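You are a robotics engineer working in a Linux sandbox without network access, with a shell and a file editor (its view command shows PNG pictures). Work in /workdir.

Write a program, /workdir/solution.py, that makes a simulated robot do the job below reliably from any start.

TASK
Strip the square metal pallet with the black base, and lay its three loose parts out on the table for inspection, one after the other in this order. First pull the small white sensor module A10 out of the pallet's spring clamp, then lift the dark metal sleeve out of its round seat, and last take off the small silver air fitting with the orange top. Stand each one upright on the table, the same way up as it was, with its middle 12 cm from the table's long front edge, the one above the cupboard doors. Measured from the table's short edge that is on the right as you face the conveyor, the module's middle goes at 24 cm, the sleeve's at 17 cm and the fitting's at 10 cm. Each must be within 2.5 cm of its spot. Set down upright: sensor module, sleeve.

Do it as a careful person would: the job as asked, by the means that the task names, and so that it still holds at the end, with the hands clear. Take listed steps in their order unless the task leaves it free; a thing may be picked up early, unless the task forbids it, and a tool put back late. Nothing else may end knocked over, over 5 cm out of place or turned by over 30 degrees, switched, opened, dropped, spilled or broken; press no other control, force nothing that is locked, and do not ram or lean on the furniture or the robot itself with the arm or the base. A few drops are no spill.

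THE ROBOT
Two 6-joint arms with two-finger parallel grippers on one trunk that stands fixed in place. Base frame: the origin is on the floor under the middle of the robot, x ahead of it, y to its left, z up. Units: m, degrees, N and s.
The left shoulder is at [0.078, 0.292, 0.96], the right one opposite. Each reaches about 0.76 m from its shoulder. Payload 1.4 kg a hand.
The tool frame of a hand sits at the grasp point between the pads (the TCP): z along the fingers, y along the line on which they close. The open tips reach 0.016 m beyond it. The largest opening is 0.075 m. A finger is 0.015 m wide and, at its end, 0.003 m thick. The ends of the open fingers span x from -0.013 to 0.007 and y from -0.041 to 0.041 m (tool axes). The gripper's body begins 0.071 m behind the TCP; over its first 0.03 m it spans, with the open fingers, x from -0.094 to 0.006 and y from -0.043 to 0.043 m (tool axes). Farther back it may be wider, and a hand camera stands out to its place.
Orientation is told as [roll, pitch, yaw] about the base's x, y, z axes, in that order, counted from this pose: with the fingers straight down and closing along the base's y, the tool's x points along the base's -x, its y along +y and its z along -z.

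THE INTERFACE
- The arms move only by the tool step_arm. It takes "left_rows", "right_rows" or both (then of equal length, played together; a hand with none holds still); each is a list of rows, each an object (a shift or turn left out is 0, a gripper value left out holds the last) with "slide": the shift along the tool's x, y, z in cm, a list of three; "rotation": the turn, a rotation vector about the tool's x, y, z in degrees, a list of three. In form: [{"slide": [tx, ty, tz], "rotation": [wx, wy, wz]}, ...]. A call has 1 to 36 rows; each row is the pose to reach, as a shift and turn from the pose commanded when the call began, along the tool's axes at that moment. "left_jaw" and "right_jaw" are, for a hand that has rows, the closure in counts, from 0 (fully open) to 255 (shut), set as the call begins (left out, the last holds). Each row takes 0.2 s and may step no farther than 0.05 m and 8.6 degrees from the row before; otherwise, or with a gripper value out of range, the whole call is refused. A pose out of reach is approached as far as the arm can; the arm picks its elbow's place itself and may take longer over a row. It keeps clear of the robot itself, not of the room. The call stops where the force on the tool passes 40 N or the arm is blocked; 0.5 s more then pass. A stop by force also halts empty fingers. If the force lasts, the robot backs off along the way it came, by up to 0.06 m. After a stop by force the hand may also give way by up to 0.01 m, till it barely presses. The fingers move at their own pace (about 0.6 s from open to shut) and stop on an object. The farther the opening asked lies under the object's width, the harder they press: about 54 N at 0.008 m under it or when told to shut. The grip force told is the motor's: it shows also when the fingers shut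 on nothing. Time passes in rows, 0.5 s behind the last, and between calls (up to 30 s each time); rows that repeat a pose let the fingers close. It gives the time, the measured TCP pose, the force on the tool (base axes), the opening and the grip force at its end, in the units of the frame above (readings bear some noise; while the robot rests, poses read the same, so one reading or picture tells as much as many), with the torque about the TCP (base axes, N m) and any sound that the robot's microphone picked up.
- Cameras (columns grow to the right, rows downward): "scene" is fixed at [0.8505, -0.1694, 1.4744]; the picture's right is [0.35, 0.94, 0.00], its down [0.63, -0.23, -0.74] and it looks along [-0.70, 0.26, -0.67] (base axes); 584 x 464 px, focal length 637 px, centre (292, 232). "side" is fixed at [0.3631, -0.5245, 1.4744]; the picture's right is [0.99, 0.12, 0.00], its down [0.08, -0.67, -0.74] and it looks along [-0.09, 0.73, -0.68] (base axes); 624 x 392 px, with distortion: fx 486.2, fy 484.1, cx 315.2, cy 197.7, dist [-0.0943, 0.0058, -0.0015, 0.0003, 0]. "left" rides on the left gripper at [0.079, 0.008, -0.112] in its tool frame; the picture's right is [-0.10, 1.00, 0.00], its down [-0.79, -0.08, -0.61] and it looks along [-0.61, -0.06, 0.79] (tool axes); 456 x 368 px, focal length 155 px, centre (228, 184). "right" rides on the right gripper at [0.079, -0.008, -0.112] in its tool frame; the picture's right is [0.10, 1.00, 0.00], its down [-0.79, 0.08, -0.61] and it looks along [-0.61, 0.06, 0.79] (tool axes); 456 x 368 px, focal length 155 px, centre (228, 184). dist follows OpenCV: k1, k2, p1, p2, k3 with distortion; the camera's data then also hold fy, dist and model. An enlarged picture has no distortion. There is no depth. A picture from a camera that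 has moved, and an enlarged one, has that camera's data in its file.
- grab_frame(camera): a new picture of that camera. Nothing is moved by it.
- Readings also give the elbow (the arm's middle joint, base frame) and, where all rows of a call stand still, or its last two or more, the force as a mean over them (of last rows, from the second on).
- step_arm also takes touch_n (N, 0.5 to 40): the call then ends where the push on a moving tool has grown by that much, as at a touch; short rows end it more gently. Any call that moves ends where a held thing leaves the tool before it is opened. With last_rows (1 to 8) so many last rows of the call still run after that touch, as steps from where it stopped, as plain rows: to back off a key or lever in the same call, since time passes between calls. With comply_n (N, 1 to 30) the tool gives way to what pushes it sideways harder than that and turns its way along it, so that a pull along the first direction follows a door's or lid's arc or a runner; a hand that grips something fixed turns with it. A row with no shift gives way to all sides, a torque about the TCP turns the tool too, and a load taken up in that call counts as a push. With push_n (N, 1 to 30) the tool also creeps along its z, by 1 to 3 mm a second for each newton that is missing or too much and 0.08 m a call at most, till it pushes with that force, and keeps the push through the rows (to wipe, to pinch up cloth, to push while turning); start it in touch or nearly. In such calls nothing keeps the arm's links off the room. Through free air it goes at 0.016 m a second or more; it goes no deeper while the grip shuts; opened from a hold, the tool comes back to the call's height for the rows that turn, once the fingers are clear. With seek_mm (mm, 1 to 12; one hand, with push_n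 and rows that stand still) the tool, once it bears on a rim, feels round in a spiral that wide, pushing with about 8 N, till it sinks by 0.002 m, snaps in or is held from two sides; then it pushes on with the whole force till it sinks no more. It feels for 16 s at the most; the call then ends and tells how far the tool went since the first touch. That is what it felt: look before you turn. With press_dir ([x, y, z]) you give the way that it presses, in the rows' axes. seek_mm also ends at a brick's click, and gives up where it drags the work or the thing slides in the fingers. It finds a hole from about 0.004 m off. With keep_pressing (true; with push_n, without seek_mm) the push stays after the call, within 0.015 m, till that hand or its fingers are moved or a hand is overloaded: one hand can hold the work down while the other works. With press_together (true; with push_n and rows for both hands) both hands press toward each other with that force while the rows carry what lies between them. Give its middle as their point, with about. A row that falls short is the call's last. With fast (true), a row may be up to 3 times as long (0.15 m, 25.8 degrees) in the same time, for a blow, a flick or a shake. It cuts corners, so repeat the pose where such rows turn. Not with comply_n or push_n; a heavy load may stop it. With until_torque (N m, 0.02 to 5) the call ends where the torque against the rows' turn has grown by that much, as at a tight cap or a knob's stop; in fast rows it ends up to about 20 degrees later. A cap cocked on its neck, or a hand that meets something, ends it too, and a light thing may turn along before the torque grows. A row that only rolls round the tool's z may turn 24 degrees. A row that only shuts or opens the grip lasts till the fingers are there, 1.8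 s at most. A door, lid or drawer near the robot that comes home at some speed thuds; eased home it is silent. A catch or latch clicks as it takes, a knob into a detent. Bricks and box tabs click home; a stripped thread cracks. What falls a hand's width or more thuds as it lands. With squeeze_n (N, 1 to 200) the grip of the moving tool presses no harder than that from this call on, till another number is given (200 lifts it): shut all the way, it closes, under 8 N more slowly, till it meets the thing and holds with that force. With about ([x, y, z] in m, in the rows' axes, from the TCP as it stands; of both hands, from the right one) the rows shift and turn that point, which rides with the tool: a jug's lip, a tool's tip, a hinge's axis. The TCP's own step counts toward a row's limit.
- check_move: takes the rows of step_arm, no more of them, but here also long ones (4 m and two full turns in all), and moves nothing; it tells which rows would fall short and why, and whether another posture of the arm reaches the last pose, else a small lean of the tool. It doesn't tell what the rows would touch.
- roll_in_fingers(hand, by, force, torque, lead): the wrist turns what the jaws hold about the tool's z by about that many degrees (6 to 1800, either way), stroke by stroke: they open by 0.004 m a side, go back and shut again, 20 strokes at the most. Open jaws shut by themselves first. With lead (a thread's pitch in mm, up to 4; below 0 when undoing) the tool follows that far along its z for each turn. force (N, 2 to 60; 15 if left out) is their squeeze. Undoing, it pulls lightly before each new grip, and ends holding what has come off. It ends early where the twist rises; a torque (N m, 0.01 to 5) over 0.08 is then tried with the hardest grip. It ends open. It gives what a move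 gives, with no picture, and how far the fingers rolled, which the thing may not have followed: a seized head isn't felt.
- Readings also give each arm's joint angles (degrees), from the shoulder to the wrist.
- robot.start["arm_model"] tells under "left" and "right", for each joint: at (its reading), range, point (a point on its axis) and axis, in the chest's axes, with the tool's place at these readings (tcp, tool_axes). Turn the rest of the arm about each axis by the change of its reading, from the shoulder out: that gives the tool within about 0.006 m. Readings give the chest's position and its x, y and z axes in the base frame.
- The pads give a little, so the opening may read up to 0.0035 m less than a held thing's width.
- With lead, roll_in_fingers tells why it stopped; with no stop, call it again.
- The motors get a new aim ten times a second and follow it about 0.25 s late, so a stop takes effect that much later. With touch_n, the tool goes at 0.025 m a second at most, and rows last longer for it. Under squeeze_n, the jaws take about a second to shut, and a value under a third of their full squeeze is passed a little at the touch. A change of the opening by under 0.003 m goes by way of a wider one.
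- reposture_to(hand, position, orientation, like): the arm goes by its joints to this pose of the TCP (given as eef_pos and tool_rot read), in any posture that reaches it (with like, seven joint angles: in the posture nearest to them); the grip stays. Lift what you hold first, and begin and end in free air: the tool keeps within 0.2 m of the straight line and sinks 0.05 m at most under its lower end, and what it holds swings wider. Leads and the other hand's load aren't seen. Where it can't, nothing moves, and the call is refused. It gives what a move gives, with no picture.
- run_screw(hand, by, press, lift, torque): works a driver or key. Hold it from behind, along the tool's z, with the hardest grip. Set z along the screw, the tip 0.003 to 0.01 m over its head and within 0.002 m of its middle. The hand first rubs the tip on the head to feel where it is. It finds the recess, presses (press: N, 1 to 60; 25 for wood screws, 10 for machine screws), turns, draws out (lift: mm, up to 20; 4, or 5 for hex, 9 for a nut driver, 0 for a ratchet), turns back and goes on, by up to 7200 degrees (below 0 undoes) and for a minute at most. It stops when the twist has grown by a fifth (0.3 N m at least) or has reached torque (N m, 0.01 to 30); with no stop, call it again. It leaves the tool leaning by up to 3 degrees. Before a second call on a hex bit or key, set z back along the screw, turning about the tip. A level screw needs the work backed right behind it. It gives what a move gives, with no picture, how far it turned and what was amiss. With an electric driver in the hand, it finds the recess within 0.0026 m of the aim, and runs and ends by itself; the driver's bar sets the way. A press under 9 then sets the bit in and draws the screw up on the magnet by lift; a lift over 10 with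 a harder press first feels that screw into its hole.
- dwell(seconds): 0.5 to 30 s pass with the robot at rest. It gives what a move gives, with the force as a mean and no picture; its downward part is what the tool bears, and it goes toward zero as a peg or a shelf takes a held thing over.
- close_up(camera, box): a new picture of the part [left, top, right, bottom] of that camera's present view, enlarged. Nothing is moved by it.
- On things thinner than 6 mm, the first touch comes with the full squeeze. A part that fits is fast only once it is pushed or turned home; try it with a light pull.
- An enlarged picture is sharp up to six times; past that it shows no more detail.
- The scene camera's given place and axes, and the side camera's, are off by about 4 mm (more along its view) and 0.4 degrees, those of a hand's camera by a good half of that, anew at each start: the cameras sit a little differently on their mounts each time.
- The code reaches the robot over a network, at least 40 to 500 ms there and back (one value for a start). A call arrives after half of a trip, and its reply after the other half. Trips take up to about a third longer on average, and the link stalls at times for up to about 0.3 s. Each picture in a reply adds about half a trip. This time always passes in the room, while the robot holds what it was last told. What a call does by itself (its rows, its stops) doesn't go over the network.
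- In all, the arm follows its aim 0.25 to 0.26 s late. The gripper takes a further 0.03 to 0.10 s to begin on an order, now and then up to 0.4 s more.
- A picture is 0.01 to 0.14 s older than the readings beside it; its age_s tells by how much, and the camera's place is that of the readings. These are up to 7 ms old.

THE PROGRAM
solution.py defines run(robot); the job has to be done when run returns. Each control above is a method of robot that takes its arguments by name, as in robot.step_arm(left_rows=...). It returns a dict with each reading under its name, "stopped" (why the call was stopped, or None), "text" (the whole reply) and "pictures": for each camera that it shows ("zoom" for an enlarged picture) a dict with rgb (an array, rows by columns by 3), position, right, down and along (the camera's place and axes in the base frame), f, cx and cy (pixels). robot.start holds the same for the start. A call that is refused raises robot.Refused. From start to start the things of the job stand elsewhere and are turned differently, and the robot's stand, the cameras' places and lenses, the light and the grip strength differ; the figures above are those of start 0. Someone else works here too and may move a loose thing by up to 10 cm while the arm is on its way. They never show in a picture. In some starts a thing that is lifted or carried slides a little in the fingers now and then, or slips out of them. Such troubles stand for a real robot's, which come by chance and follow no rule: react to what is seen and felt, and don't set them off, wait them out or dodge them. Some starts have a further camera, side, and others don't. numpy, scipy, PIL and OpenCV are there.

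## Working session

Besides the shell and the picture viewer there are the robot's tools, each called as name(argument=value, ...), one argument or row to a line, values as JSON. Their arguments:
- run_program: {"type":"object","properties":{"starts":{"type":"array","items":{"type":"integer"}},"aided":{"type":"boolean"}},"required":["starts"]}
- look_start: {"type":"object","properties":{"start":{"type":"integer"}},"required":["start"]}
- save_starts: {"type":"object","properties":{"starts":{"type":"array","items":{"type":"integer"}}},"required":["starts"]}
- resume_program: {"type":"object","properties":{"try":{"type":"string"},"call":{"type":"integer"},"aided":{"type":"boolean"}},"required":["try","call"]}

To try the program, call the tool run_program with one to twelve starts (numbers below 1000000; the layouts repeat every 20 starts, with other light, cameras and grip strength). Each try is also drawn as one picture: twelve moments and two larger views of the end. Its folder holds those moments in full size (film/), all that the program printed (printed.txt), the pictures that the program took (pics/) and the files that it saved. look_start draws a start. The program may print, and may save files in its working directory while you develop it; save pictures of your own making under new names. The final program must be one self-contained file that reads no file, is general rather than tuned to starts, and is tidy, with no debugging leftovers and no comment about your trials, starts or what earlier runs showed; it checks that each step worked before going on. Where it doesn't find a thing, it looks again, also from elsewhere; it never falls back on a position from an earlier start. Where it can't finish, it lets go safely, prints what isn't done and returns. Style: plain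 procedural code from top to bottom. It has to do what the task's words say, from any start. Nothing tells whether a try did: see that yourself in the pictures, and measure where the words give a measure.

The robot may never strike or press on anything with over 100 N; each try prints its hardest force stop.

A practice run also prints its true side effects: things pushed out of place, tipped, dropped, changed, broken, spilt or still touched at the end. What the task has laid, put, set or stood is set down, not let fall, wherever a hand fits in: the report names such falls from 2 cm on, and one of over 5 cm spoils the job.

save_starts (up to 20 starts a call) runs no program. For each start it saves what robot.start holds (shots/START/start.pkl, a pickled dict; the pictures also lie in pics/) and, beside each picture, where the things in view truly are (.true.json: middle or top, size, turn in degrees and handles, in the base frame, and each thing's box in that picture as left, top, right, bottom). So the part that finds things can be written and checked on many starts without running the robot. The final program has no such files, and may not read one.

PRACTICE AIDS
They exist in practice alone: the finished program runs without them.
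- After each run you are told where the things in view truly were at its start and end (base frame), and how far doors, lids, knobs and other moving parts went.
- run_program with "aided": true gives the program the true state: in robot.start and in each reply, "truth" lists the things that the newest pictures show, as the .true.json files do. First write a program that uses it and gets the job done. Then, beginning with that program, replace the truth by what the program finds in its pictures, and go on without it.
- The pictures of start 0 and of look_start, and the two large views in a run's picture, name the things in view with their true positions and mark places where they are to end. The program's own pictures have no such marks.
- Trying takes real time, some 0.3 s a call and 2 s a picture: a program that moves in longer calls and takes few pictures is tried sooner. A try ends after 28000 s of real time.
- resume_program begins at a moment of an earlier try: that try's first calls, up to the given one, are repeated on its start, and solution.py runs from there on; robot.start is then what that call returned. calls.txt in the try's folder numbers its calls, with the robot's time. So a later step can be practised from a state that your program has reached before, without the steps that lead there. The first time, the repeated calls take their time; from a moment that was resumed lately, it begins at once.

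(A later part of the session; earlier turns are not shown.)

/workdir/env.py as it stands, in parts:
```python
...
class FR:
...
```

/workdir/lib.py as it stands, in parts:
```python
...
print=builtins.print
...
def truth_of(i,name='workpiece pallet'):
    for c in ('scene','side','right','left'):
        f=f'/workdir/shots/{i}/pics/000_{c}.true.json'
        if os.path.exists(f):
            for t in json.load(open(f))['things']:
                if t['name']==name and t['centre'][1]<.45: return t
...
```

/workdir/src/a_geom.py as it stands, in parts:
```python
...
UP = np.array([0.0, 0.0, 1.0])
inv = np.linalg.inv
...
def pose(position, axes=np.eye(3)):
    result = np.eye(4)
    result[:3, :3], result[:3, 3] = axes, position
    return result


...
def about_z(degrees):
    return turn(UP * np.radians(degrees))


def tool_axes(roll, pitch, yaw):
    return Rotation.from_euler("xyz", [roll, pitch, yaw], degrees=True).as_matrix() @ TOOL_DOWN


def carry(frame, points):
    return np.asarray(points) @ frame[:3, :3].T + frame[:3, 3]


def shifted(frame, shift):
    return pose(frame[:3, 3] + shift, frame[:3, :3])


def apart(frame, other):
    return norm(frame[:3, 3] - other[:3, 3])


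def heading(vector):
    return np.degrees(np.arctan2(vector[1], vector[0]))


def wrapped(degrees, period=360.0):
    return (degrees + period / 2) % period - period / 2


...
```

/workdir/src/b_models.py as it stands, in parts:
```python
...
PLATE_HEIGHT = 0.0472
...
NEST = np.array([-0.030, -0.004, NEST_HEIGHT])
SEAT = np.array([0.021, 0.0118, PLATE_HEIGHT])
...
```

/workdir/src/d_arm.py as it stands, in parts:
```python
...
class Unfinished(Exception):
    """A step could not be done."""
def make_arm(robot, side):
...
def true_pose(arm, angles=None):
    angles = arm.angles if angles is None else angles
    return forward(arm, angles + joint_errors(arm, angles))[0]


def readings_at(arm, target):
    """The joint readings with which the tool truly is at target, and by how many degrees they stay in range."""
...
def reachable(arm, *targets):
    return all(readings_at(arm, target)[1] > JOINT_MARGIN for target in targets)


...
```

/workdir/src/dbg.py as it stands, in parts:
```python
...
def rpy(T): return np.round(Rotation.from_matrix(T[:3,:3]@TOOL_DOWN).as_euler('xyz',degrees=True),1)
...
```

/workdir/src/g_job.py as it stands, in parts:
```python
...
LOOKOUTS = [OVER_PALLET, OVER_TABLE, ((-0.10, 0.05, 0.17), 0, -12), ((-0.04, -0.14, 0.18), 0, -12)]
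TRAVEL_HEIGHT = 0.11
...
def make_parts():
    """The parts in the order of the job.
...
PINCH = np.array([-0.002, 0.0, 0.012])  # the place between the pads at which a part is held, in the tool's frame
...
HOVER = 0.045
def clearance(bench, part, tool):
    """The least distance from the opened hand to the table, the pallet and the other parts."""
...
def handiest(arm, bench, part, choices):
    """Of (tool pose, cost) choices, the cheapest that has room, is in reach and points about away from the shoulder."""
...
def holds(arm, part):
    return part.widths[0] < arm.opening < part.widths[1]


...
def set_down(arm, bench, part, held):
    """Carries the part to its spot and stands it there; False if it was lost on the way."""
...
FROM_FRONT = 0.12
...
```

```bash
cd /workdir && cat src/g_job.py src/dbg.py summ.py
```

```text
# ---------------------------------------------------------------- looking about

PARKED = np.array([0.24, 0.41, 1.0])
# Places to look from, counted from the pallet along the base's axes, each with the hand's roll and pitch.
OVER_PALLET = ((0.02, 0.0, 0.15), 0, -12)
OVER_TABLE = ((-0.12, -0.17, 0.17), -5, -12)
LOOKOUTS = [OVER_PALLET, OVER_TABLE, ((-0.10, 0.05, 0.17), 0, -12), ((-0.04, -0.14, 0.18), 0, -12)]
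TRAVEL_HEIGHT = 0.11
SURE = 0.2


def make_parts():
    """The parts in the order of the job.

    from_edge: its spot's distance from the table's right edge. holder: where the pallet keeps it. period: the turn after
    which it looks the same. The fingers come at the turns in sides and lean by pitch; they take it at the height waist,
    where the opening reads within widths.
    """
    return [
        SimpleNamespace(name="sensor module", shape=MODULE, colour="green", from_edge=0.24, holder=NEST, period=360,
                        sides=(0, 180), pitch=-8, waist=0.0114, widths=(0.028, 0.037), opening=0.046),
        SimpleNamespace(name="sleeve", shape=SLEEVE, colour="brown", from_edge=0.17, holder=SEAT, period=15,
                        sides=range(0, 360, 15), pitch=-30, waist=0.014, widths=(0.010, 0.017), opening=0.035),
        SimpleNamespace(name="air fitting", shape=FITTING, colour="orange", from_edge=0.10, holder=None, period=60,
                        sides=range(30, 360, 60), pitch=-35, waist=0.0125, widths=(0.008, 0.016), opening=0.035),
    ]


def level_pose(frames):
    """The mean of these poses, set level."""
    return pose(np.mean([frame[:3, 3] for frame in frames], 0), about_z(heading(sum(frame[:3, 0] for frame in frames))))


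def pallet_from(robot, camera):
    """The pallet's pose as this fixed camera sees it, or None."""
    whole = robot.start["pictures"][camera]
    height, width = whole["rgb"].shape[:2]
    picture = robot.close_up(camera=camera, box=[0, 0, width, height])["pictures"]["zoom"]
    placed, quality = search_pallet(make_view(picture))
    if quality < 0.35:
        note(camera, quality)  # dev
        return None
    view = make_view(close_up(robot, camera, whole, box_corners(placed, 0.08, 0.07), 8))
    placed, quality = fit_pallet(view, placed, 1.5)
    note(camera, quality, mm(difference(view.camera @ placed, true_pallet())))  # dev
    return view.camera @ placed if quality > 0.45 else None


def pallet_from_hand(arm):
    """The pallet's pose as the hand's camera sees it, or None."""
    view = look_at(arm, pose(WORKSPACE), 0.35, 0.05)
    placed, quality = fit_pallet(view, search_pallet(view)[0], 6)
    note("hand", quality, mm(difference(view.camera @ placed, true_pallet())))  # dev
    return view.camera @ placed if quality > 0.45 else None


def find_pallet(arm):
    """Looks for the pallet with the fixed cameras, moving the arm in case it hides it, and at last with the hand's camera."""
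    cameras = [camera for camera in ("scene", "side") if camera in arm.robot.start["pictures"]]
    for place in (PARKED, [0.28, 0.22, 1.05], [0.28, 0.05, 1.05], [0.34, 0.35, 1.05]):
        move(arm, pose(place, tool_axes(0, -8, 0)))
        found = [frame for frame in (pallet_from(arm.robot, camera) for camera in cameras) if frame is not None]
        if found:
            return level_pose(found)
        frame = None if place is PARKED else pallet_from_hand(arm)
        if frame is not None:
            return level_pose([frame])
    raise Unfinished("the pallet was not found")


def sight_pallet(arm, bench, doubt):
    """Learns from a picture of the pallet where the hand truly is; False if the pallet is not where it should be."""
    view = look_at(arm, shifted(bench.pallet, UP * PLATE_HEIGHT), 0.08, 0.025, 4 + doubt)
    placed, quality = fit_pallet(view, inv(view.camera) @ bench.pallet, doubt)
    if 0 < quality < 0.47:
        placed, quality = best([(placed, quality), fit_pallet(view, placed, doubt)])
    tool = bench.pallet @ inv(placed) @ inv(arm.mount)
    angles = solve(arm, tool)
    note("sight", quality, mm(difference(tool, true_pose(arm, view.angles))))  # dev
    keep("pallet", view, pallet=bench.pallet, placed=placed, q=quality)  # dev
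    if quality < 0.44 or angles is None:
        return False
    arm.sightings = [old for old in arm.sightings if norm(old[0] - view.angles) > 0.05] + [(view.angles, angles - view.angles)]
    return True


def travel(arm, bench, target, **options):
    """Takes the tool to target over the top of what stands on the table."""
    height = bench.pallet[2, 3] + TRAVEL_HEIGHT
    path = [shifted(end, UP * (height - end[2, 3])) for end in (true_pose(arm), target) if end[2, 3] < height - 0.005]
    stop = move(arm, *path, target, pace=0.02, **options)
    if stop:
        move(arm, shifted(true_pose(arm), UP * 0.03), learn=False)
        raise Unfinished(f"the arm was stopped on its way ({stop})")


def look_from(arm, bench, lookout):
    """Goes to a lookout and takes the hand's bearings there, finding the pallet anew if it has been moved."""
    offset, roll, pitch = lookout
    for _ in range(2):
        travel(arm, bench, pose(bench.pallet[:3, 3] + offset, tool_axes(roll, pitch, 0)), jaw=WIDEST)
        if sight_pallet(arm, bench, 4 if arm.sightings else 8) or sight_pallet(arm, bench, 10):
            return True
        bench.pallet = find_pallet(arm)
    return False


def survey_table(arm, bench):
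    """Finds the table's front right corner, from which the spots are measured."""
    for lookout in (OVER_TABLE, ((-0.16, -0.21, 0.22), -5, -8), ((-0.14, -0.12, 0.24), -10, -5)):
        if look_from(arm, bench, lookout):
            view = look_at(arm, pose(bench.pallet[:3, 3] + [-0.1, -0.25, 0]), 0.3, 0)
            corner, quality = search_corner(view, bench.pallet)
            note("corner", quality, mm((inv(true_pallet()) @ inv(mine(bench)) @ corner)[:2, 3]))  # dev
            if quality > 0.55:
                bench.corner = level_pose([corner])
                return
    raise Unfinished("the table's corner was not found")


def see_part(arm, bench, part, guesses, reach, doubt=0.0002):
    """Looks for the part within reach of the guesses and notes its pose; False if it is not there."""
    view = look_at(arm, guesses[0], 0.025 + reach, 0.025)
    frame, sureness = fit_part(view, part, guesses, bench.pallet, reach, doubt)
    note_part("see", bench, part, frame, sureness, view)  # dev
    if sureness > SURE:
        part.frame = frame
    return sureness > SURE


def scan_for(arm, bench, part, near):
    """Searches what the hand's camera sees now, patch by patch, outward from near."""
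    camera = true_pose(arm) @ arm.mount
    middle = camera[:3, 3] + [0.11, 0, 0]
    patches = [np.array([middle[0] + x, middle[1] + y, 0]) for x in (-0.08, 0, 0.08) for y in np.arange(-0.16, 0.17, 0.08)]
    for patch in sorted(patches, key=lambda patch: norm((patch - near)[:2])):
        patch[2] = ground(bench.pallet, patch)
        view = look_at(arm, pose(patch), 0.05, 0.02)
        for frame, sureness in search_part(view, part, bench.pallet, patch, 0.08)[:2]:
            if sureness > SURE / 2 and see_part(arm, bench, part, [frame], 0.005):
                return True
    return False


def find_part(arm, bench, part):
    """Finds the part, first where it was last seen or where the pallet keeps it, then all around."""
    guess = part.frame
    if guess is None:
        guess = bench.pallet @ pose(UP * PLATE_HEIGHT if part.holder is None else part.holder)
    near = guess[:3, 3]
    for lookout in sorted(LOOKOUTS, key=lambda lookout: norm((bench.pallet[:3, 3] + lookout[0] - near)[:2])):
        if look_from(arm, bench, lookout):
            if see_part(arm, bench, part, turned_guesses(part, near), 0.015) or scan_for(arm, bench, part, near):
                return
    raise Unfinished(f"the {part.name} was not found")


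# ---------------------------------------------------------------- taking and setting down

PINCH = np.array([-0.002, 0.0, 0.012])  # the place between the pads at which a part is held, in the tool's frame
SQUEEZE = 30
HOVER = 0.045


def clearance(bench, part, tool):
    """The least distance from the opened hand to the table, the pallet and the other parts."""
    points = carry(tool, np.vstack([finger_edges(part.opening)(None)[0], HAND_CORNERS]))
    things = [(bench.pallet, PALLET)]
    things += [(other.frame, other.shape) for other in bench.parts if other is not part and other.frame is not None]
    gaps = [(carry(inv(frame), points) @ solid.normals.T - solid.offsets).max(1).min()
            for frame, shape in things for solid in shape]
    return min(*gaps, points[:, 2].min() - bench.pallet[2, 3])


def handiest(arm, bench, part, choices):
    """Of (tool pose, cost) choices, the cheapest that has room, is in reach and points about away from the shoulder."""
    rated = []
    for tool, cost in choices:
        room = clearance(bench, part, tool)
        swing = wrapped(heading(tool[:3, 1]) - 90 - heading(tool[:3, 3] - arm.points[0]))
        if room > 0.0005:
            rated.append((tool, cost + (swing / 30) ** 2 + 500 * max(0.004 - room, 0)))
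    for tool, _ in sorted(rated, key=lambda choice: choice[1]):
        if reachable(arm, tool, shifted(tool, UP * HOVER), shifted(tool, UP * TRAVEL_HEIGHT)):
            return tool
    return None


def choose_grip(arm, bench, part):
    """The tool's pose in the part's frame for taking it."""
    choices = [(part.frame @ pose(UP * part.waist, tool_axes(0, pitch, side)) @ pose(-PINCH), abs(pitch - part.pitch) / 15)
               for side in part.sides for pitch in (part.pitch, -20, 0)]
    tool = handiest(arm, bench, part, choices)
    if tool is None:
        raise Unfinished(f"the hand has no room to take the {part.name}")
    return inv(part.frame) @ tool


def holds(arm, part):
    return part.widths[0] < arm.opening < part.widths[1]


def withdraw(arm, part):
    """Opens the fingers and lifts them off the part."""
    set_jaws(arm, min(arm.opening + 0.012, WIDEST) if arm.opening > 0.005 else part.opening)
    move(arm, shifted(true_pose(arm), UP * 0.03), pace=0.008, learn=False)
    arm.loaded = False


def take(arm, bench, part):
    """Grips the part and lifts it clear; returns its pose in the tool's frame, or None if that did not work."""
    grip, planned = choose_grip(arm, bench, part), part.frame
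    travel(arm, bench, shifted(planned @ grip, UP * HOVER), jaw=part.opening)
    doubt = 0.0002 if sight_pallet(arm, bench, 3) else 0.005
    if not see_part(arm, bench, part, [planned], 0.012, doubt) or apart(part.frame, planned) > 0.015:
        return None
    seen = part.frame
    move(arm, shifted(seen @ grip, UP * 0.022), pace=0.008)
    settle(arm, shifted(seen @ grip, UP * 0.022), 0.0015)
    if not see_part(arm, bench, part, [seen], 0.008, doubt) or apart(part.frame, seen) > 0.007:
        return None
    if doubt < 0.001:
        part.frame = seen
    move(arm, shifted(part.frame @ grip, UP * 0.003), pace=0.005)
    if settle(arm, part.frame @ grip) > 0.004:
        note("blocked")  # dev
        withdraw(arm, part)
        return None
    set_jaws(arm, 0, squeeze_n=SQUEEZE)
    if not holds(arm, part):
        withdraw(arm, part)
        return None
    arm.loaded, gripped = True, true_pose(arm)
    held = inv(gripped) @ part.frame
    held[1, 3] = 0
    move(arm, shifted(gripped, UP * 0.012), pace=0.004, learn=False)
    if holds(arm, part):
        move(arm, shifted(gripped, UP * HOVER), pace=0.012)
    arm.loaded = holds(arm, part)
    return held if arm.loaded else None


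def see_held(arm, part, held):
    """Where the part now sits in the hand, in case it has slid."""
    view = look_at(arm, true_pose(arm) @ held, 0.03, 0.025)
    middle = carry(held, UP * part.waist)

    def edges(eye):
        return outline(part.shape, eye, 0.001)

    guesses = [inv(arm.mount) @ pose(middle, turn([0, tilt, 0])) @ pose(-middle) @ held for tilt in np.radians(range(-30, 31, 10))]
    placed, quality = best(fit_edges(view, guess, edges, [0.002, 0.002, 0.002, 0.5, 4, 0.5], (4, 3, 3, 2, 2), UP * part.waist)
                           for guess in slide_edges(view, guesses, edges, 60)[:3])
    note_held(arm, part, held, placed, quality, view)  # dev
    return held


def lower_to_touch(arm, depth):
    """Lowers the hand in short steps, by depth at most, until what it holds stands on something."""
    for step in range(int(depth / 0.003)):
        height = arm.read[2, 3]
        stop = send(arm, [shifted(arm.command, -0.003 * UP)])
        if stop or (step > 2 and height - arm.read[2, 3] < 0.0008):
            send(arm, [shifted(arm.command, 0.004 * UP)])
            return True
    return False


def spot_of(bench, part):
    return carry(bench.corner, [FROM_FRONT, part.from_edge, 0])


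def set_down(arm, bench, part, held):
    """Carries the part to its spot and stands it there; False if it was lost on the way."""
    now = heading((true_pose(arm) @ held)[:3, 0])
    stands = [(pose(spot_of(bench, part), about_z(now + yaw)), (yaw / 30) ** 2) for yaw in range(-180, 180, 5)]
    tool = handiest(arm, bench, part, [(stand @ inv(held), cost) for stand, cost in stands])
    if tool is None:
        raise Unfinished(f"the hand cannot reach the {part.name}'s spot")
    stand = tool @ held
    travel(arm, bench, shifted(tool, UP * 0.035))
    if holds(arm, part):
        held = see_held(arm, part, held)
        move(arm, shifted(stand @ inv(held), UP * 0.015), pace=0.01)
    touched = holds(arm, part) and lower_to_touch(arm, 0.045)
    note("touch", mm(difference(true_pose(arm) @ held, stand)))  # dev
    part.frame = stand
    if not holds(arm, part):
        arm.loaded = False
        return False
    if not touched:
        raise Unfinished(f"the {part.name} did not meet the table")
    withdraw(arm, part)
    return True


def on_spot(arm, bench, part, within):
    """Whether the part is seen standing upright at its spot."""
    guesses = [pose(spot_of(bench, part), about_z(yaw)) for yaw in range(0, part.period, 15)]
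    return see_part(arm, bench, part, guesses, 0.025) and norm((part.frame[:3, 3] - spot_of(bench, part))[:2]) < within


def lay_out(arm, bench, part):
    """Brings the part to its spot, trying again until it is seen to stand there."""
    for attempt in range(ATTEMPTS):
        note("==", part.name, attempt)  # dev
        find_part(arm, bench, part)
        held = take(arm, bench, part)
        if held is not None and set_down(arm, bench, part, held):
            survey_table(arm, bench)
            if on_spot(arm, bench, part, 0.018):
                return
    raise Unfinished(f"the {part.name} could not be stood on its spot")


FROM_FRONT = 0.12
ATTEMPTS = 6
HAND_CORNERS = np.array([(x, y, -0.071) for x in (-0.094, -0.045, 0.006) for y in (-0.043, 0, 0.043)]
                        + [(0.1, y, -0.1) for y in (-0.02, 0.03)])


def run(robot):
    arm, idle = make_arm(robot, "left"), make_arm(robot, "right")
    bench = SimpleNamespace(pallet=None, corner=None, parts=make_parts())
    arm.loaded = False
    for part in bench.parts:
        part.frame, part.done = None, False
    begin(robot, bench)  # dev
    try:
        move(idle, pose(PARKED * [1, -1, 1], tool_axes(0, 0, 0)))
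        bench.pallet = find_pallet(arm)
        calibrate_mount(arm)
        look_from(arm, bench, OVER_PALLET)
        survey_table(arm, bench)
        for part in bench.parts:
            lay_out(arm, bench, part)
            part.done = True
        for part in bench.parts:
            part.done = on_spot(arm, bench, part, 0.022)
            if not part.done:
                lay_out(arm, bench, part)
                part.done = True
        print("All three parts stand on their spots.")
    except (Unfinished, robot.Refused) as trouble:
        print(f"Stopped: {trouble}. Not done:", ", ".join(part.name for part in bench.parts if not part.done))
    finally:  # dev
        flush()  # dev


import pickle
TRACE=[]
TRUTH={}
SHORT={'sensor module':'mod','worn lens sleeve':'slv','air fitting':'fit','workpiece pallet':'pal'}
def rpy(T): return np.round(Rotation.from_matrix(T[:3,:3]@TOOL_DOWN).as_euler('xyz',degrees=True),1)
def mm(d): return np.round(np.asarray(d)*[1000,1000,1000,57.3,57.3,57.3][:len(d)],1)
def note_truth(reply):
    s=''
    for t in reply.get('truth',[]):
        n=t['name']
        if 'centre' not in t or (n in SHORT and t['centre'][1]>.45) or 'moves' in t: continue
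        o=TRUTH.get(n)
        if o is not None and norm(np.array(o['centre'])-t['centre'])>.15 and n not in SHORT: continue
        if o is not None and (o['centre']!=t['centre'] or o.get('tilt')!=t.get('tilt') or o.get('yaw')!=t.get('yaw')):
            s+=f" {SHORT.get(n,n)}{[int(round(v*1000)) for v in t['centre']]}t{t.get('tilt')}y{t.get('yaw')}"
        TRUTH[n]=t
    return s
def LOG(arm, reply, options):
    s=note_truth(reply)
    TRACE.append(dict(side=arm.side,cmd=arm.command.copy(),read=arm.read.copy(),true=true_pose(arm),q=arm.angles.copy(),F=arm.force,t=reply['time_s'],opt=dict(options),stop=reply['stopped'],truth=dict(TRUTH),op=arm.opening))
    extra=[l for l in reply['text'].split('\n') if not l.startswith(('left_','right_','time_s','chest','left joints','right joints'))]
    note(f"  {reply['time_s']:.1f} {arm.side[0]}",mm(true_pose(arm)[:3,3]),rpy(true_pose(arm)),'lag',mm(difference(arm.command,arm.read)[:3]),'op',round(arm.opening*1000,1),s,extra or '')
import builtins
LOGFILE=[];DATA=[];DEV={}
def note(*a):
    LOGFILE.append(' '.join(f'{x:.2f}' if isinstance(x,float) else str(x) for x in a))
def flush():
    open('log.txt','w').write('\n'.join(LOGFILE)+'\n');pickle.dump(TRACE,open('trace.pkl','wb'));pickle.dump(DATA,open('data.pkl','wb'))
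def begin(robot,bench):
    np.set_printoptions(suppress=True);note_truth(robot.start);DEV['bench']=bench
def keep(tag,view,**k):
    DATA.append(dict(tag=tag,rgb=view.rgb,f=view.f,cx=view.centre[0]+.5,cy=view.centre[1]+.5,camera=view.camera,free=view.free>0,truth=dict(TRUTH),line=len(LOGFILE),**k))
def true_pallet():
    t=TRUTH.get('workpiece pallet')
    return np.eye(4) if t is None else pose([*t['centre'][:2],.8],about_z(t['yaw']+90))
def mine(bench): return bench.pallet@inv(true_pallet())
TNAME={'sensor module':('sensor module',.0135),'sleeve':('worn lens sleeve',.0115),'air fitting':('air fitting',.0105)}
def part_error(bench,part,frame):
    n,h=TNAME[part.name];t=TRUTH.get(n)
    if t is None or frame is None: return ''
    return f"err {mm(carry(frame,[0,0,h])-carry(mine(bench),t['centre']))} tilt {np.degrees(np.arccos(np.clip(frame[2,2],-1,1))):.0f}/{t.get('tilt')}"
def note_part(tag,bench,part,frame,q,view):
    note(tag,part.name,float(q),part_error(bench,part,frame));keep(tag,view,part=part.name,frame=frame,q=q,pallet=bench.pallet,mine=mine(bench))
def note_held(arm,part,held,placed,q,view):
    if placed is None: return note('held none')
    note('held',part.name,float(q),'change',mm(difference(arm.mount@placed,held)),part_error(DEV['bench'],part,true_pose(arm)@arm.mount@placed))
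    keep('held',view,part=part.name,held=held,mount=arm.mount,placed=placed,q=q,tool=true_pose(arm))
import sys,glob,re,pickle
import numpy as np
for d in sorted(glob.glob(f'runs/{sys.argv[1]}_start*'),key=lambda d:int(d.split('start')[1])):
    try: L=open(d+'/log.txt').read().split('\n')
    except FileNotFoundError: print(d,'no log');continue
    g=lambda p:[l for l in L if l.startswith(p)]
    q=[float(l.split()[1]) for l in g('sight')]
    see=[float(re.search(r' (\d\.\d\d)',l).group(1)) for l in g('see')]
    T=pickle.load(open(d+'/trace.pkl','rb'));tr=T[-1]['truth'];e=''
    if tr:
        p=tr['workpiece pallet']['centre']
        for n,y in(('sensor module',-.13),('worn lens sleeve',-.2),('air fitting',-.27)):
            c=tr[n]['centre'];e+=f" {np.hypot(c[0]-p[0]+.05,c[1]-p[1]-y)*1000:.0f}/{tr[n]['tilt']}"
    print(d.split('start')[1],'tries',len(g('==')),'err',e,'sight',min(q,default=0),'see',min([s for s in see if s>.2],default=0),[s for s in see if s<=.2],'held',[(re.search(r' (\d\.\d\d)',l).group(1),l.split('tilt ')[-1] if 'tilt' in l else '') for l in g('held ') if 'none' not in l],'touch',[float(l[7:-1].split()[2]) for l in g('touch')],*g('blocked'))
```

View /workdir/start0/pics/000_scene.png

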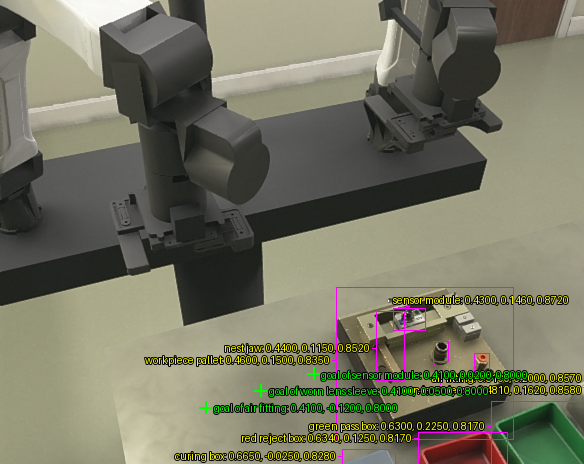

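```bash
cd /workdir && ls runs | tail -20 && ls runs/009_start35 runs/009_start35/film && cat runs/009_start35/log.txt | cut -c1-220 && cat env.py lib.py t13.py kin.py
```

```text
007_start19
007_start20
007_start21
007_start22
007_start23
007_start26
008_start19
008_start6
009_start24
009_start25
009_start27
009_start28
009_start29
009_start30
009_start31
009_start32
009_start33
009_start34
009_start35
009_start36
runs/009_start35:
calls.txt
data.pkl
film
film.png
log.txt
pics
printed.txt
solution.py
trace.pkl

runs/009_start35/film:
00_0s.png
01_13s.png
02_31s.png
03_43s.png
04_55s.png
05_72s.png
06_82s.png
07_99s.png
08_112s.png
09_125s.png
10_152s.png
11_163s.png
  3.7 r [ 240.8 -410.8 1001.6] [-0.2 -0.4 -0.1] lag [-1.   1.3 -1.4] op 74.90  
  5.4 l [ 240.3  410.5 1000.8] [ 0.3 -8.4  0.2] lag [ 0.2 -2.2 -0.5] op 74.90  
scene 0.69 [-4.9  1.3 -2.   0.1  0.   0.1]
side 0.72 [-1.7 -3.1 -2.1 -0.2 -0.2  0. ]
mount 0.74 [-0.9 -0.6 -0.8  0.1 -0.1 -0.1]
  19.2 l [426.  100.2 948.3] [ -0.1 -12.   -0.1] lag [ 3.3 -2.8 -3.2] op 74.90  
sight 0.56 [-4.7 -4.4  0.7 -1.6 -1.4 -0.5]
  24.6 l [286.3 -69.4 968.4] [ -4.9 -12.   -0.1] lag [ 0.3 -2.4 -3.9] op 74.90  
sight 0.50 [-0.8 -6.3 -3.4  0.4 -0.1  0.3]
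corner 0.76 [-169.  -369.7]
== sensor module 0
  30.8 l [424.2  99.4 946.4] [  0.1 -11.5  -0.1] lag [1.9 0.2 3.4] op 74.90  
sight 0.56 [-1.3 -1.4 -1.1  0.2  0.  -0.2]
see sensor module 0.41 err [0.1 0.1 0.8] tilt 0/0
  35.5 l [372.6  95.4 925.4] [ 0.1 -8.  -0. ] lag [-0.3 -2.9  2.1] op 46.00  
sight 0.52 [ 1.3 -1.7  0.8  0.2 -0.2  0.1]
see sensor module 0.55 err [-0.5  0.1  0.9] tilt 0/0
  39.0 l [373.1  95.4 901.5] [ 0.3 -7.8  0.2] lag [-0.8  0.3 -6. ] op 46.00  
see sensor module 0.47 err [0.1 1.7 1.1] tilt 0/0
  41.1 l [372.8  94.4 882.4] [ 0.1 -7.8 -0.2] lag [-1.6  0.5 -5.4] op 46.00  
  42.2 l [371.9  95.4 878. ] [ 0.1 -7.9  0.2] lag [1.2 0.2 3. ] op 46.00  
  43.3 l [372.8  94.7 880. ] [ 0.1 -8.  -0.2] lag [ 2.3 -1.1  5.7] op 46.00  
  45.4 l [372.7  95.  883. ] [ 0.3 -7.8 -0.3] lag [ 2.5 -1.4  2.7] op 33.10  mod[380, 95, 872]t1y-90.0 
  47.1 l [373.   95.5 890.5] [ 0.5 -7.6 -0.3] lag [ 1.8 -2.  10.9] op 33.10  mod[380, 95, 880]t2y-90.0 
  48.9 l [372.6  94.2 927.8] [ 0.3 -7.9 -0.4] lag [ 1.3 -1.1  6.7] op 33.10  mod[379, 95, 917]t1y-90.0 
  51.8 l [355.  -31.  859.8] [  0.2  -7.9 -25.2] lag [-1.9  2.  -7.2] op 33.10  mod[363, -32, 848]t2y-115.0 
held sensor module 0.37 change [-0.5  0.1 -0.9 -0.9  3.1  0.7] err [-0.6 -0.1  2.7] tilt 3/2
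  53.8 l [354.2 -29.3 839.5] [  0.1  -7.9 -25.4] lag [-1.2  2.4 -7.4] op 33.10  mod[362, -31, 827]t2y-115.0 
  54.7 l [354.1 -27.5 835.6] [  0.2  -7.8 -25.3] lag [-1.1  0.7 -6.4] op 33.10  mod[361, -30, 823]t2y-115.0 
  55.6 l [353.6 -28.4 832.5] [  0.1  -7.9 -25.4] lag [-0.6  1.7 -6.3] op 33.10  mod[361, -31, 820]t2y-115.0 
  56.5 l [354.1 -29.3 830.2] [  0.1  -8.  -25.4] lag [-1.1  2.6 -6.9] op 33.10  mod[362, -31, 817]t1y-115.0 
  57.4 l [353.3 -28.2 827.4] [  0.1  -7.9 -25.4] lag [-0.4  1.6 -7. ] op 33.10  mod[361, -30, 814]t2y-115.0 
  58.3 l [353.8 -27.7 826.8] [  0.1  -7.9 -25.4] lag [-0.9  1.1 -9.4] op 33.10  
  59.2 l [353.5 -28.1 827.1] [  0.1  -8.  -25.5] lag [-0.6  1.5 -5.7] op 33.10  mod[361, -31, 814]t1y-115.0 
touch [-0.8  0.9  3.6 -0.2 -0.2 -0.1]
  60.9 l [353.1 -27.4 825.2] [  0.2  -7.7 -25.7] lag [-0.1  0.8 -3.8] op 44.80  mod[361, -31, 814]t0y-115.0 
  62.7 l [352.3 -27.4 853.7] [  0.3  -7.2 -25.7] lag [ 2.6 -2.   8.4] op 44.80  
  65.6 l [285.5 -68.8 964.3] [ -4.3 -11.6  -0.1] lag [-1.6  1.1  4.3] op 74.90  
sight 0.50 [-0.  -0.   0.4 -0.  -0.  -0.1]
corner 0.75 [-169.4 -370.1]
see sensor module 0.40 err [ 0.2  1.1 -0.6] tilt 0/0
== sleeve 0
  72.0 l [425.9  98.2 941.9] [  0.2 -11.2  -0.1] lag [1.3 0.8 0.5] op 74.90  
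sight 0.56 [-0.3 -0.1  0.1 -0.2 -0.  -0.1]
see sleeve 0.42 err [ 0.5 -0.1  0.7] tilt 0/0
  77.0 l [421.8 114.5 914. ] [  0.2 -30.2 -29.6] lag [0.8 0.6 2.8] op 34.60  
sight 0.56 [ 1.8 -0.3  2.9  0.7 -0.   0. ]
see sleeve 0.39 err [ 0.3 -0.6  0.8] tilt 0/0
  80.3 l [421.7 113.7 893.7] [  0.3 -30.3 -26.6] lag [-1.1 -0.3 -5.2] op 34.60  
  81.4 l [421.7 113.3 892.7] [ -0.1 -30.2 -26.1] lag [-1.3  0.4 -5.8] op 34.60  
  82.5 l [422.  114.1 892.5] [  0.2 -30.2 -26.5] lag [-1.3  0.4 -5.1] op 34.60  
  83.6 l [421.5 114.4 891.1] [ -0.  -30.1 -26.4] lag [-1.8 -0.5 -4.6] op 34.60  
see sleeve 0.39 err [-0.2 -0.9  0.9] tilt 0/0
  85.7 l [420.1 114.4 872. ] [ -0.1 -30.  -26.1] lag [-0.6 -0.  -5.6] op 34.60  
  86.8 l [421.3 114.2 869.6] [  0.  -30.5 -26.4] lag [-0.6  0.2 -5.8] op 34.60  
  87.9 l [420.8 114.  868. ] [  0.2 -29.6 -26.5] lag [ 1.8 -1.1 -0.8] op 34.60  
  90.6 l [420.8 113.7 868.1] [  0.  -29.6 -26.2] lag [ 1.8 -0.8 -0.9] op 14.10  slv[431, 112, 859]t0y-90.0 
  92.3 l [421.  113.8 878.6] [ -0.1 -29.7 -26.1] lag [ 3.  -1.6  8.1] op 14.10  slv[431, 112, 869]t0y-90.0 
  93.8 l [421.5 114.  913.1] [ -0.1 -29.7 -26.1] lag [ 1.9 -1.5  6.8] op 14.10  slv[431, 112, 904]t0y-90.0 
  97.8 l [350.8 -93.2 854.9] [ -0.  -29.5 -41.1] lag [-0.9 -1.  -6.1] op 14.10  slv[361, -100, 843]t1y-105.0 
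held sleeve 0.50 change [-0.6 -0.1 -0.7  0.1  1.6 -0. ] err [-0.8  2.1  3.5] tilt 2/1
  99.5 l [352.2 -95.7 836. ] [  0.1 -29.3 -41.1] lag [-1.8  0.4 -6.9] op 14.10  slv[363, -102, 823]t1y-105.0 
  100.4 l [351.9 -95.6 833.1] [  0.1 -29.3 -41.1] lag [-1.5  0.3 -6.9] op 14.10  slv[363, -102, 820]t1y-105.0 
  101.4 l [351.5 -95.5 829.8] [  0.1 -29.3 -41.1] lag [-1.1  0.3 -6.5] op 14.10  slv[362, -102, 817]t1y-105.0 
  102.3 l [351.5 -96.1 827. ] [  0.1 -29.2 -41.1] lag [-1.1  0.8 -6.7] op 14.10  slv[362, -102, 814]t1y-105.0 
  103.2 l [351.6 -95.9 824.4] [  0.1 -29.3 -41.1] lag [-1.2  0.7 -7. ] op 14.10  slv[362, -103, 812]t1y-105.0 
  104.1 l [352.6 -97.2 824.4] [ -0.  -29.7 -41.1] lag [-2.3  2.  -9.9] op 14.10  slv[363, -104, 812]t1y-105.0 
  105.0 l [352.6 -97.3 824.5] [ -0.  -29.7 -41.1] lag [-2.3  2.1 -6. ] op 14.10  
touch [ 1.1 -1.6  3.7 -0.2 -0.1 -0.1]
  106.8 l [352.4 -97.1 824. ] [ -0.  -29.7 -41.1] lag [-2.1  1.9 -5.5] op 25.80  slv[363, -104, 811]t0y-105.0 
  108.4 l [352.9 -96.9 851.9] [ -0.2 -29.7 -41. ] lag [ 1.7 -2.7  9.7] op 25.80  
  112.2 l [289.  -71.5 970.1] [ -4.8 -12.5  -0. ] lag [-2.1 -0.7  4.5] op 74.90  
sight 0.53 [ 0.9  0.2 -0.3  0.1  0.   0.1]
corner 0.75 [-168.6 -369.6]
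see sleeve 0.45 err [1.3 0.8 0.5] tilt 0/0
== air fitting 0
  118.1 l [426.6 101.1 940.9] [  0.4 -11.3  -0.1] lag [ 0.8 -1.4  0.9] op 74.90  
sight 0.57 [ 0.3  0.2 -0.9  0.2 -0.4  0.3]
see air fitting 0.05 err [-36.8 -40.1   0.7] tilt 0/0
see air fitting 0.42 err [-0.1 -0.3  0.9] tilt 0/0
  123.9 l [451.3 150.7 913.9] [ -0.2 -35.2 -30.9] lag [-0.4  1.9  3.6] op 35.30  
sight 0.56 [ 0.5  1.6 -0.1 -0.1 -0.5  0.1]
see air fitting 0.47 err [-0.7  0.3  0.9] tilt 0/0
  127.3 l [449.2 153.3 888.3] [ -0.1 -35.4 -31.4] lag [-1.4  1.2 -3.9] op 35.30  
see air fitting 0.36 err [-1.6  0.6  0.9] tilt 0/0
  129.4 l [447.8 153.2 869.9] [ -0.1 -35.2 -31.5] lag [-0.6  1.5 -4.4] op 35.30  
  130.6 l [447.5 153.7 865.2] [ -0.2 -34.6 -31.4] lag [ 0.4  1.3 -2.6] op 35.30  
  131.7 l [447.4 154.  866. ] [ -0.  -34.8 -31.5] lag [ 3.  -0.3  6.2] op 35.30  
  132.8 l [448.1 154.  866.1] [ -0.  -34.9 -31.4] lag [ 1.1 -0.1  0.2] op 35.30  
  135.2 l [448.1 153.8 866.2] [ -0.  -35.  -31.6] lag [1.1 0.1 0.1] op 12.20  fit[460, 149, 857]t0y-91.0 
  136.8 l [446.2 154.  877.7] [ -0.  -35.1 -31.6] lag [ 3.3 -0.9  7. ] op 12.20  fit[458, 150, 869]t0y-91.0 
  138.3 l [446.9 154.7 909.8] [ -0.  -35.1 -31.5] lag [ 2.3 -1.   7.9] op 12.20  fit[458, 150, 902]t0y-91.0 
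  143.3 l [ 350.1 -163.1  856.2] [ -0.5 -35.  -46.3] lag [ 0.9 -0.6 -6.9] op 12.20  fit[362, -171, 842]t1y-107.0 
held air fitting 0.40 change [-0.2 -0.   1.9  0.1  0.5 -0. ] err [-1.8  1.3  4.4] tilt 1/1
  145.3 l [ 351.2 -164.6  835.8] [ -0.5 -35.1 -46.3] lag [ 1.1  1.2 -7.7] op 12.20  fit[363, -172, 821]t1y-107.0 
  146.2 l [ 352.1 -164.1  833.4] [ -0.5 -35.2 -46.2] lag [ 0.2  0.7 -8.2] op 12.20  fit[363, -173, 819]t1y-107.0 
  147.1 l [ 351.7 -164.4  829.6] [ -0.5 -35.  -46.3] lag [ 0.6  1.  -7.4] op 12.20  fit[363, -173, 814]t1y-107.0 
  148.1 l [ 351.7 -164.4  827. ] [ -0.5 -35.2 -46.3] lag [ 0.6  1.1 -7.7] op 12.20  fit[363, -173, 812]t1y-107.0 
  148.9 l [ 352.5 -165.1  824.9] [ -0.4 -35.5 -46.3] lag [-0.2  1.8 -8.5] op 12.20  fit[364, -174, 810]t1y-107.0 
  149.8 l [ 352.4 -166.5  824.9] [ -0.5 -35.6 -46.3] lag [ -0.2   3.2 -11.5] op 12.20  fit[364, -175, 810]t1y-107.0 
  150.8 l [ 352.4 -166.5  825.1] [ -0.5 -35.6 -46.3] lag [-0.2  3.2 -7.7] op 12.20  
touch [ 0.5 -2.9  6.4 -0.7 -0.1 -0.1]
  152.5 l [ 352.9 -166.9  825.9] [ -0.5 -35.5 -46.3] lag [-0.7  3.5 -8.5] op 23.90  fit[364, -174, 810]t0y-107.0 
  154.2 l [ 353.2 -166.4  854.7] [ -0.4 -35.3 -46.3] lag [ 1.4 -2.3 10.2] op 23.90  
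  158.3 l [288.1 -72.7 969.8] [ -5.3 -12.4   0.2] lag [0.7 2.6 5.4] op 74.90  
sight 0.54 [-2.7 -1.1  0.2 -0.  -0.1 -0.4]
corner 0.76 [-169.2 -369.6]
see air fitting 0.41 err [0.6 0.8 0.5] tilt 0/0
see sensor module 0.37 err [ 0.3  1.  -0.6] tilt 0/0
see sleeve 0.43 err [1.  0.7 0.5] tilt 0/0
see air fitting 0.41 err [0.4 0.8 0.5] tilt 0/0
import sys,pickle,json,glob
import numpy as np
np.set_printoptions(suppress=True,precision=2,linewidth=170)
class FR:
    def __init__(s,i): s.start=pickle.load(open(f'/workdir/shots/{i}/start.pkl','rb'))
def loadpic(f):
    import cv2
    p=json.load(open(f[:-4]+'.json'));p={k:(np.array(v) if isinstance(v,list) else v) for k,v in p.items()};p['rgb']=cv2.imread(f)[...,::-1].copy();return p
def sheet(f,ims,cols):
    import cv2
    h=max(i.shape[0] for i in ims);w=max(i.shape[1] for i in ims)
    M=np.zeros((h*((len(ims)+cols-1)//cols),w*cols,3),np.uint8)
    for k,i in enumerate(ims): M[(k//cols)*h:(k//cols)*h+i.shape[0],(k%cols)*w:(k%cols)*w+i.shape[1]]=i
    cv2.imwrite(f,M[...,::-1])
import sys,glob,os,pickle,json
from env import *
for f in sorted(glob.glob('/workdir/src/[a-u]_*.py')): exec(compile(open(f).read(),f,'exec'))
exec(open('/workdir/src/dbg.py').read())
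def draw(view,placed,solids,scale=2,crop=None,col=(255,255,0),im=None,sp=0.0007):
    if im is None: im=cv2.resize(view.rgb,None,fx=scale,fy=scale,interpolation=cv2.INTER_CUBIC)
    P,_=outline(solids,inv(placed)[:3,3],sp)
    for x,y in (pixels(view,carry(placed,P))+.5)*scale:
        if 0<=x<im.shape[1] and 0<=y<im.shape[0]: im[int(y),int(x)]=col
    return im
def cropto(view,im,placed,pts,scale,size=None):
    p=(pixels(view,carry(placed,pts))+.5)*scale;lo=np.maximum(p.min(0),0).astype(int);hi=p.max(0).astype(int)
    c=im[lo[1]:hi[1],lo[0]:hi[0]]
    if size and c.size: c=cv2.resize(c,None,fx=size/max(c.shape[:2]),fy=size/max(c.shape[:2]),interpolation=cv2.INTER_CUBIC)
    return c
print=builtins.print
def undist(p):
    p=dict(p)
    if 'dist' in p:
        K=np.array([[p['f'],0,p['cx']-.5],[0,p['fy'],p['cy']-.5],[0,0,1]]);K2=K.copy();K2[1,1]=p['f']
        p['rgb']=cv2.undistort(p['rgb'],K,np.array(p['dist']),None,K2)
    return p
def truth_of(i,name='workpiece pallet'):
    for c in ('scene','side','right','left'):
        f=f'/workdir/shots/{i}/pics/000_{c}.true.json'
        if os.path.exists(f):
            for t in json.load(open(f))['things']:
                if t['name']==name and t['centre'][1]<.45: return t
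def loadviews(run):
    out=[]
    for d in pickle.load(open(f'/workdir/runs/{run}/data.pkl','rb')):
        v=make_view(d,d['camera']);v.free=d['free'].astype(np.float32);v.d=d;v.tag=d['tag'];out.append(v)
    return out
from lib import *
T=pickle.load(open('runs/009_start30/trace.pkl','rb'));arm=make_arm(FR(10),'left');arm.angles=T[-1]['q']
print(np.degrees(arm.angles),np.degrees(arm.limits).T)
for pitch in (0,-8,-14,-20,-30):
  for yaw in (15,-20,-40):
    print(pitch,yaw,[round(readings_at(arm,pose([.41,-.03,z],tool_axes(0,pitch,yaw)))[1],1) for z in (.823,.868,.91,.933)],np.degrees(readings_at(arm,pose([.41,-.03,.823],tool_axes(0,pitch,yaw)))[0]))
import numpy as np, pickle
from scipy.spatial.transform import Rotation as Rot
from scipy.optimize import least_squares
from lib0 import *
S=pickle.load(open('/workdir/shots/0/start.pkl','rb'))
def fk(M,q,chest=np.array([0,0,0.96])):
    R=np.eye(3);t=np.zeros(3)
    for a,p,q0,qi in zip(M['axis'],M['point'],M['at'],q):
        Ri=Rot.from_rotvec(np.array(a)*np.radians(qi-q0)).as_matrix();p=np.array(p)
        t=t+R@(p-Ri@p);R=R@Ri
    return R@np.array(M['tcp'])+t+chest, R@np.array(M['tool_axes']).T
def ik(M,p,R,q0=None):
    idx=[0,1,3,4,5,6]; rg=np.array(M['range'])[idx]
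    def full(x): q=np.zeros(7);q[idx]=x;return q
    def f(x):
        P,Q=fk(M,full(x)); return np.r_[P-p,0.2*Rot.from_matrix(Q@R.T).as_rotvec()]
    r=least_squares(f,np.array(M['at'] if q0 is None else q0)[idx],bounds=(rg[:,0],rg[:,1]))
    return full(r.x),np.linalg.norm(r.fun)
if __name__=='__main__':
    M=S['arm_model']['left']
    for name,p,yaws in [('mod',[.43,.146,.88],[0]),('mod up',[.43,.146,.93],[0]),('modgoal',[.41,-.03,.82],[0,-40]),('modgoal up',[.41,-.03,.93],[0,-40]),('fit',[.51,.15,.865],[0,-20]),('fit up',[.51,.15,.91],[0,-20]),('fitgoal',[.41,-.17,.815],[0,-50]),('fitgoal up',[.41,-.17,.90],[0,-50])]:
        for yaw in yaws:
            for pitch in [0,-10,-20,-30,-40]:
                q,e=ik(M,np.array(p),rpy2R([0,pitch,yaw]))
                print(name,yaw,pitch,np.round(q[[0,1,3,4,5,6]]),round(e,4) if e>1e-4 else '')
```

```bash
cd /workdir && cp -r src src_bak1 && python - <<'EOF'
import re
p='src/g_job.py';s=open(p).read()
s=s.replace("sides=(0, 180), pitch=-8,","sides=(0, 180), pitch=-18,")
a=s.index("def handiest(");b=s.index("def holds(")
s=s[:a]+'''def handy(arm, bench, part, choices):
    """Of (tool pose, cost) choices, those with room and in reach; first the cheap ones that point away from the shoulder."""
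    rated = []
    for tool, cost in choices:
        room = clearance(bench, part, tool)
        swing = wrapped(heading(tool[:3, 1]) - 90 - heading(tool[:3, 3] - arm.points[0]))
        if room > 0.0005:
            rated.append((tool, cost + (swing / 30) ** 2 + 500 * max(0.004 - room, 0)))
    for tool, _ in sorted(rated, key=lambda choice: choice[1]):
        if reachable(arm, tool, shifted(tool, UP * HOVER), aloft(bench, tool)):
            yield tool


def spot_of(bench, part):
    return carry(bench.corner, [FROM_FRONT, part.from_edge, 0])


def choose_stand(arm, bench, part, held):
    """The pose in which to stand the part on its spot when it is held so, or None if there is none."""
    stands = [pose(spot_of(bench, part), about_z(yaw)) for yaw in range(0, 360, 5)]
    tool = next(handy(arm, bench, part, [(stand @ inv(held), 0) for stand in stands]), None)
    return None if tool is None else tool @ held


def choose_grip(arm, bench, part):
    """The tool's pose in the part's frame with which it can be both taken and set down."""
    choices = [(part.frame @ pose(UP * part.waist, tool_axes(0, part.pitch + lean, side)) @ pose(-PINCH), abs(lean) / 10)
               for side in part.sides for lean in (0, -6, 6, 12)]
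    for tool in handy(arm, bench, part, choices):
        if choose_stand(arm, bench, part, inv(tool) @ part.frame) is not None:
            return inv(part.frame) @ tool
    raise Unfinished(f"the hand has no room to take the {part.name}")


'''+s[b:]
a=s.index("def spot_of(bench, part):",s.index("def lower_to_touch"));b=s.index("    if holds(arm, part):\n        held = see_held")
s=s[:a]+'''def set_down(arm, bench, part, held):
    """Carries the part to its spot and stands it there; False if it was lost on the way."""
    stand = choose_stand(arm, bench, part, held)
    if stand is None:
        raise Unfinished(f"the hand cannot reach the {part.name}'s spot")
    travel(arm, bench, shifted(stand @ inv(held), UP * 0.035))
'''+s[b:]
s=s.replace('''def travel(arm, bench, target, **options):
    """Takes the tool to target over the top of what stands on the table."""
    height = bench.pallet[2, 3] + TRAVEL_HEIGHT
    path = [shifted(end, UP * (height - end[2, 3])) for end in (true_pose(arm), target) if end[2, 3] < height - 0.005]
''','''def aloft(bench, tool):
    """The tool's pose raised, if need be, to where it passes over all that stands on the table."""
    return shifted(tool, UP * max(bench.pallet[2, 3] + TRAVEL_HEIGHT - tool[2, 3], 0))


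def travel(arm, bench, target, **options):
    """Takes the tool to target over the top of what stands on the table."""
    path = [aloft(bench, end) for end in (true_pose(arm), target) if apart(aloft(bench, end), end) > 0.005]
''')
open(p,'w').write(s)
EOF
cat > t14.py <<'EOF'
from lib import *
for i in (0,10,13,15,19):
    t=truth_of(i);arm=make_arm(FR(i),'left');P=pose([*t['centre'][:2],.8])
    bench=SimpleNamespace(pallet=P,corner=shifted(P,[-.17,-.37,0]),parts=make_parts())
    for p in bench.parts:p.frame=None
    print(i,P[:2,3],'lookouts',[round(readings_at(arm,pose(P[:3,3]+o,tool_axes(r,pi,0)))[1]) for o,r,pi in LOOKOUTS+[((-0.16, -0.21, 0.22), -5, -8), ((-0.14, -0.12, 0.24), -10, -5)]])
    for p,h in zip(bench.parts,(NEST,SEAT,[.05,.05,PLATE_HEIGHT])): p.frame=P@pose(h)
    for p in bench.parts:
        g=choose_grip(arm,bench,p);tool=p.frame@g;st=choose_stand(arm,bench,p,inv(g));t2=st@g
        print('  ',p.name,rpy(tool),round(clearance(bench,p,tool)*1000,1),[round(readings_at(arm,x)[1]) for x in (tool,shifted(tool,UP*HOVER))],rpy(t2),[round(readings_at(arm,x)[1]) for x in (t2,aloft(bench,t2))],np.degrees(readings_at(arm,t2)[0]).round())
        p.frame=st
print(np.degrees(arm.limits).T)
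EOF
python t14.py
```

```text
0 [0.46 0.15] lookouts [16, 18, 25, -1, -3, 4]
   sensor module [  0. -18.   0.] 4.8 [46, 37] [ -0. -18. -40.] [54, 37] [39. 38. 91. 34. 90. -1.]
   sleeve [ -0. -30. -15.] 6.2 [66, 56] [ -0. -30. -45.] [68, 52] [45. 38. 93. 19. 90. -0.]
   air fitting [  0. -35. -30.] 4.7 [70, 61] [  0. -35. -50.] [58, 47] [50. 45. 83. 17. 90.  0.]
10 [0.46 0.1 ] lookouts [10, 10, 23, -90, -90, -1]
   sensor module [  0. -18.   0.] 4.8 [43, 34] [  0. -18. -45.] [49, 32] [43. 45. 79. 39. 89. -2.]
   sleeve [  0. -30. -30.] 5.9 [64, 54] [ -0. -30. -50.] [55, 44] [49. 45. 80. 25. 89. -1.]
   air fitting [  0. -35. -30.] 4.7 [71, 61] [  0. -35. -55.] [41, 28] [53. 54. 66. 25. 89. -2.]
13 [0.41 0.1 ] lookouts [20, 15, 24, -2, -14, 5]
   sensor module [  0. -18.   0.] 4.8 [46, 37] [ -0. -18. -50.] [55, 37] [48. 37. 92. 33. 89. -2.]
   sleeve [  0. -30. -30.] 5.9 [63, 58] [  0. -30. -55.] [67, 51] [53. 39. 92. 20. 89. -2.]
   air fitting [  0. -35. -30.] 4.7 [60, 65] [  0. -35. -55.] [54, 42] [58. 47. 79. 19. 92.  2.]
15 [0.41 0.1 ] lookouts [20, 15, 24, -2, -14, 5]
   sensor module [  0. -18.   0.] 4.8 [46, 37] [ -0. -18. -50.] [55, 37] [48. 37. 92. 33. 89. -2.]
   sleeve [  0. -30. -30.] 5.9 [63, 58] [  0. -30. -55.] [67, 52] [53. 39. 92. 20. 89. -2.]
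   air fitting [  0. -35. -30.] 4.7 [59, 65] [  0. -35. -55.] [54, 42] [58. 47. 79. 19. 92.  2.]
19 [0.41 0.1 ] lookouts [20, 15, 24, -2, -14, 5]
   sensor module [  0. -18.   0.] 4.8 [46, 37] [ -0. -18. -50.] [55, 37] [48. 37. 92. 33. 89. -2.]
   sleeve [  0. -30. -30.] 5.9 [63, 58] [  0. -30. -55.] [67, 52] [53. 39. 92. 20. 89. -2.]
   air fitting [  0. -35. -30.] 4.7 [59, 65] [  0. -35. -55.] [54, 43] [58. 47. 79. 19. 92.  2.]
[[-148.  -88.    2.  -88.    2. -118.]
 [ 173.  118.  175.   88.  178.  118.]]
```

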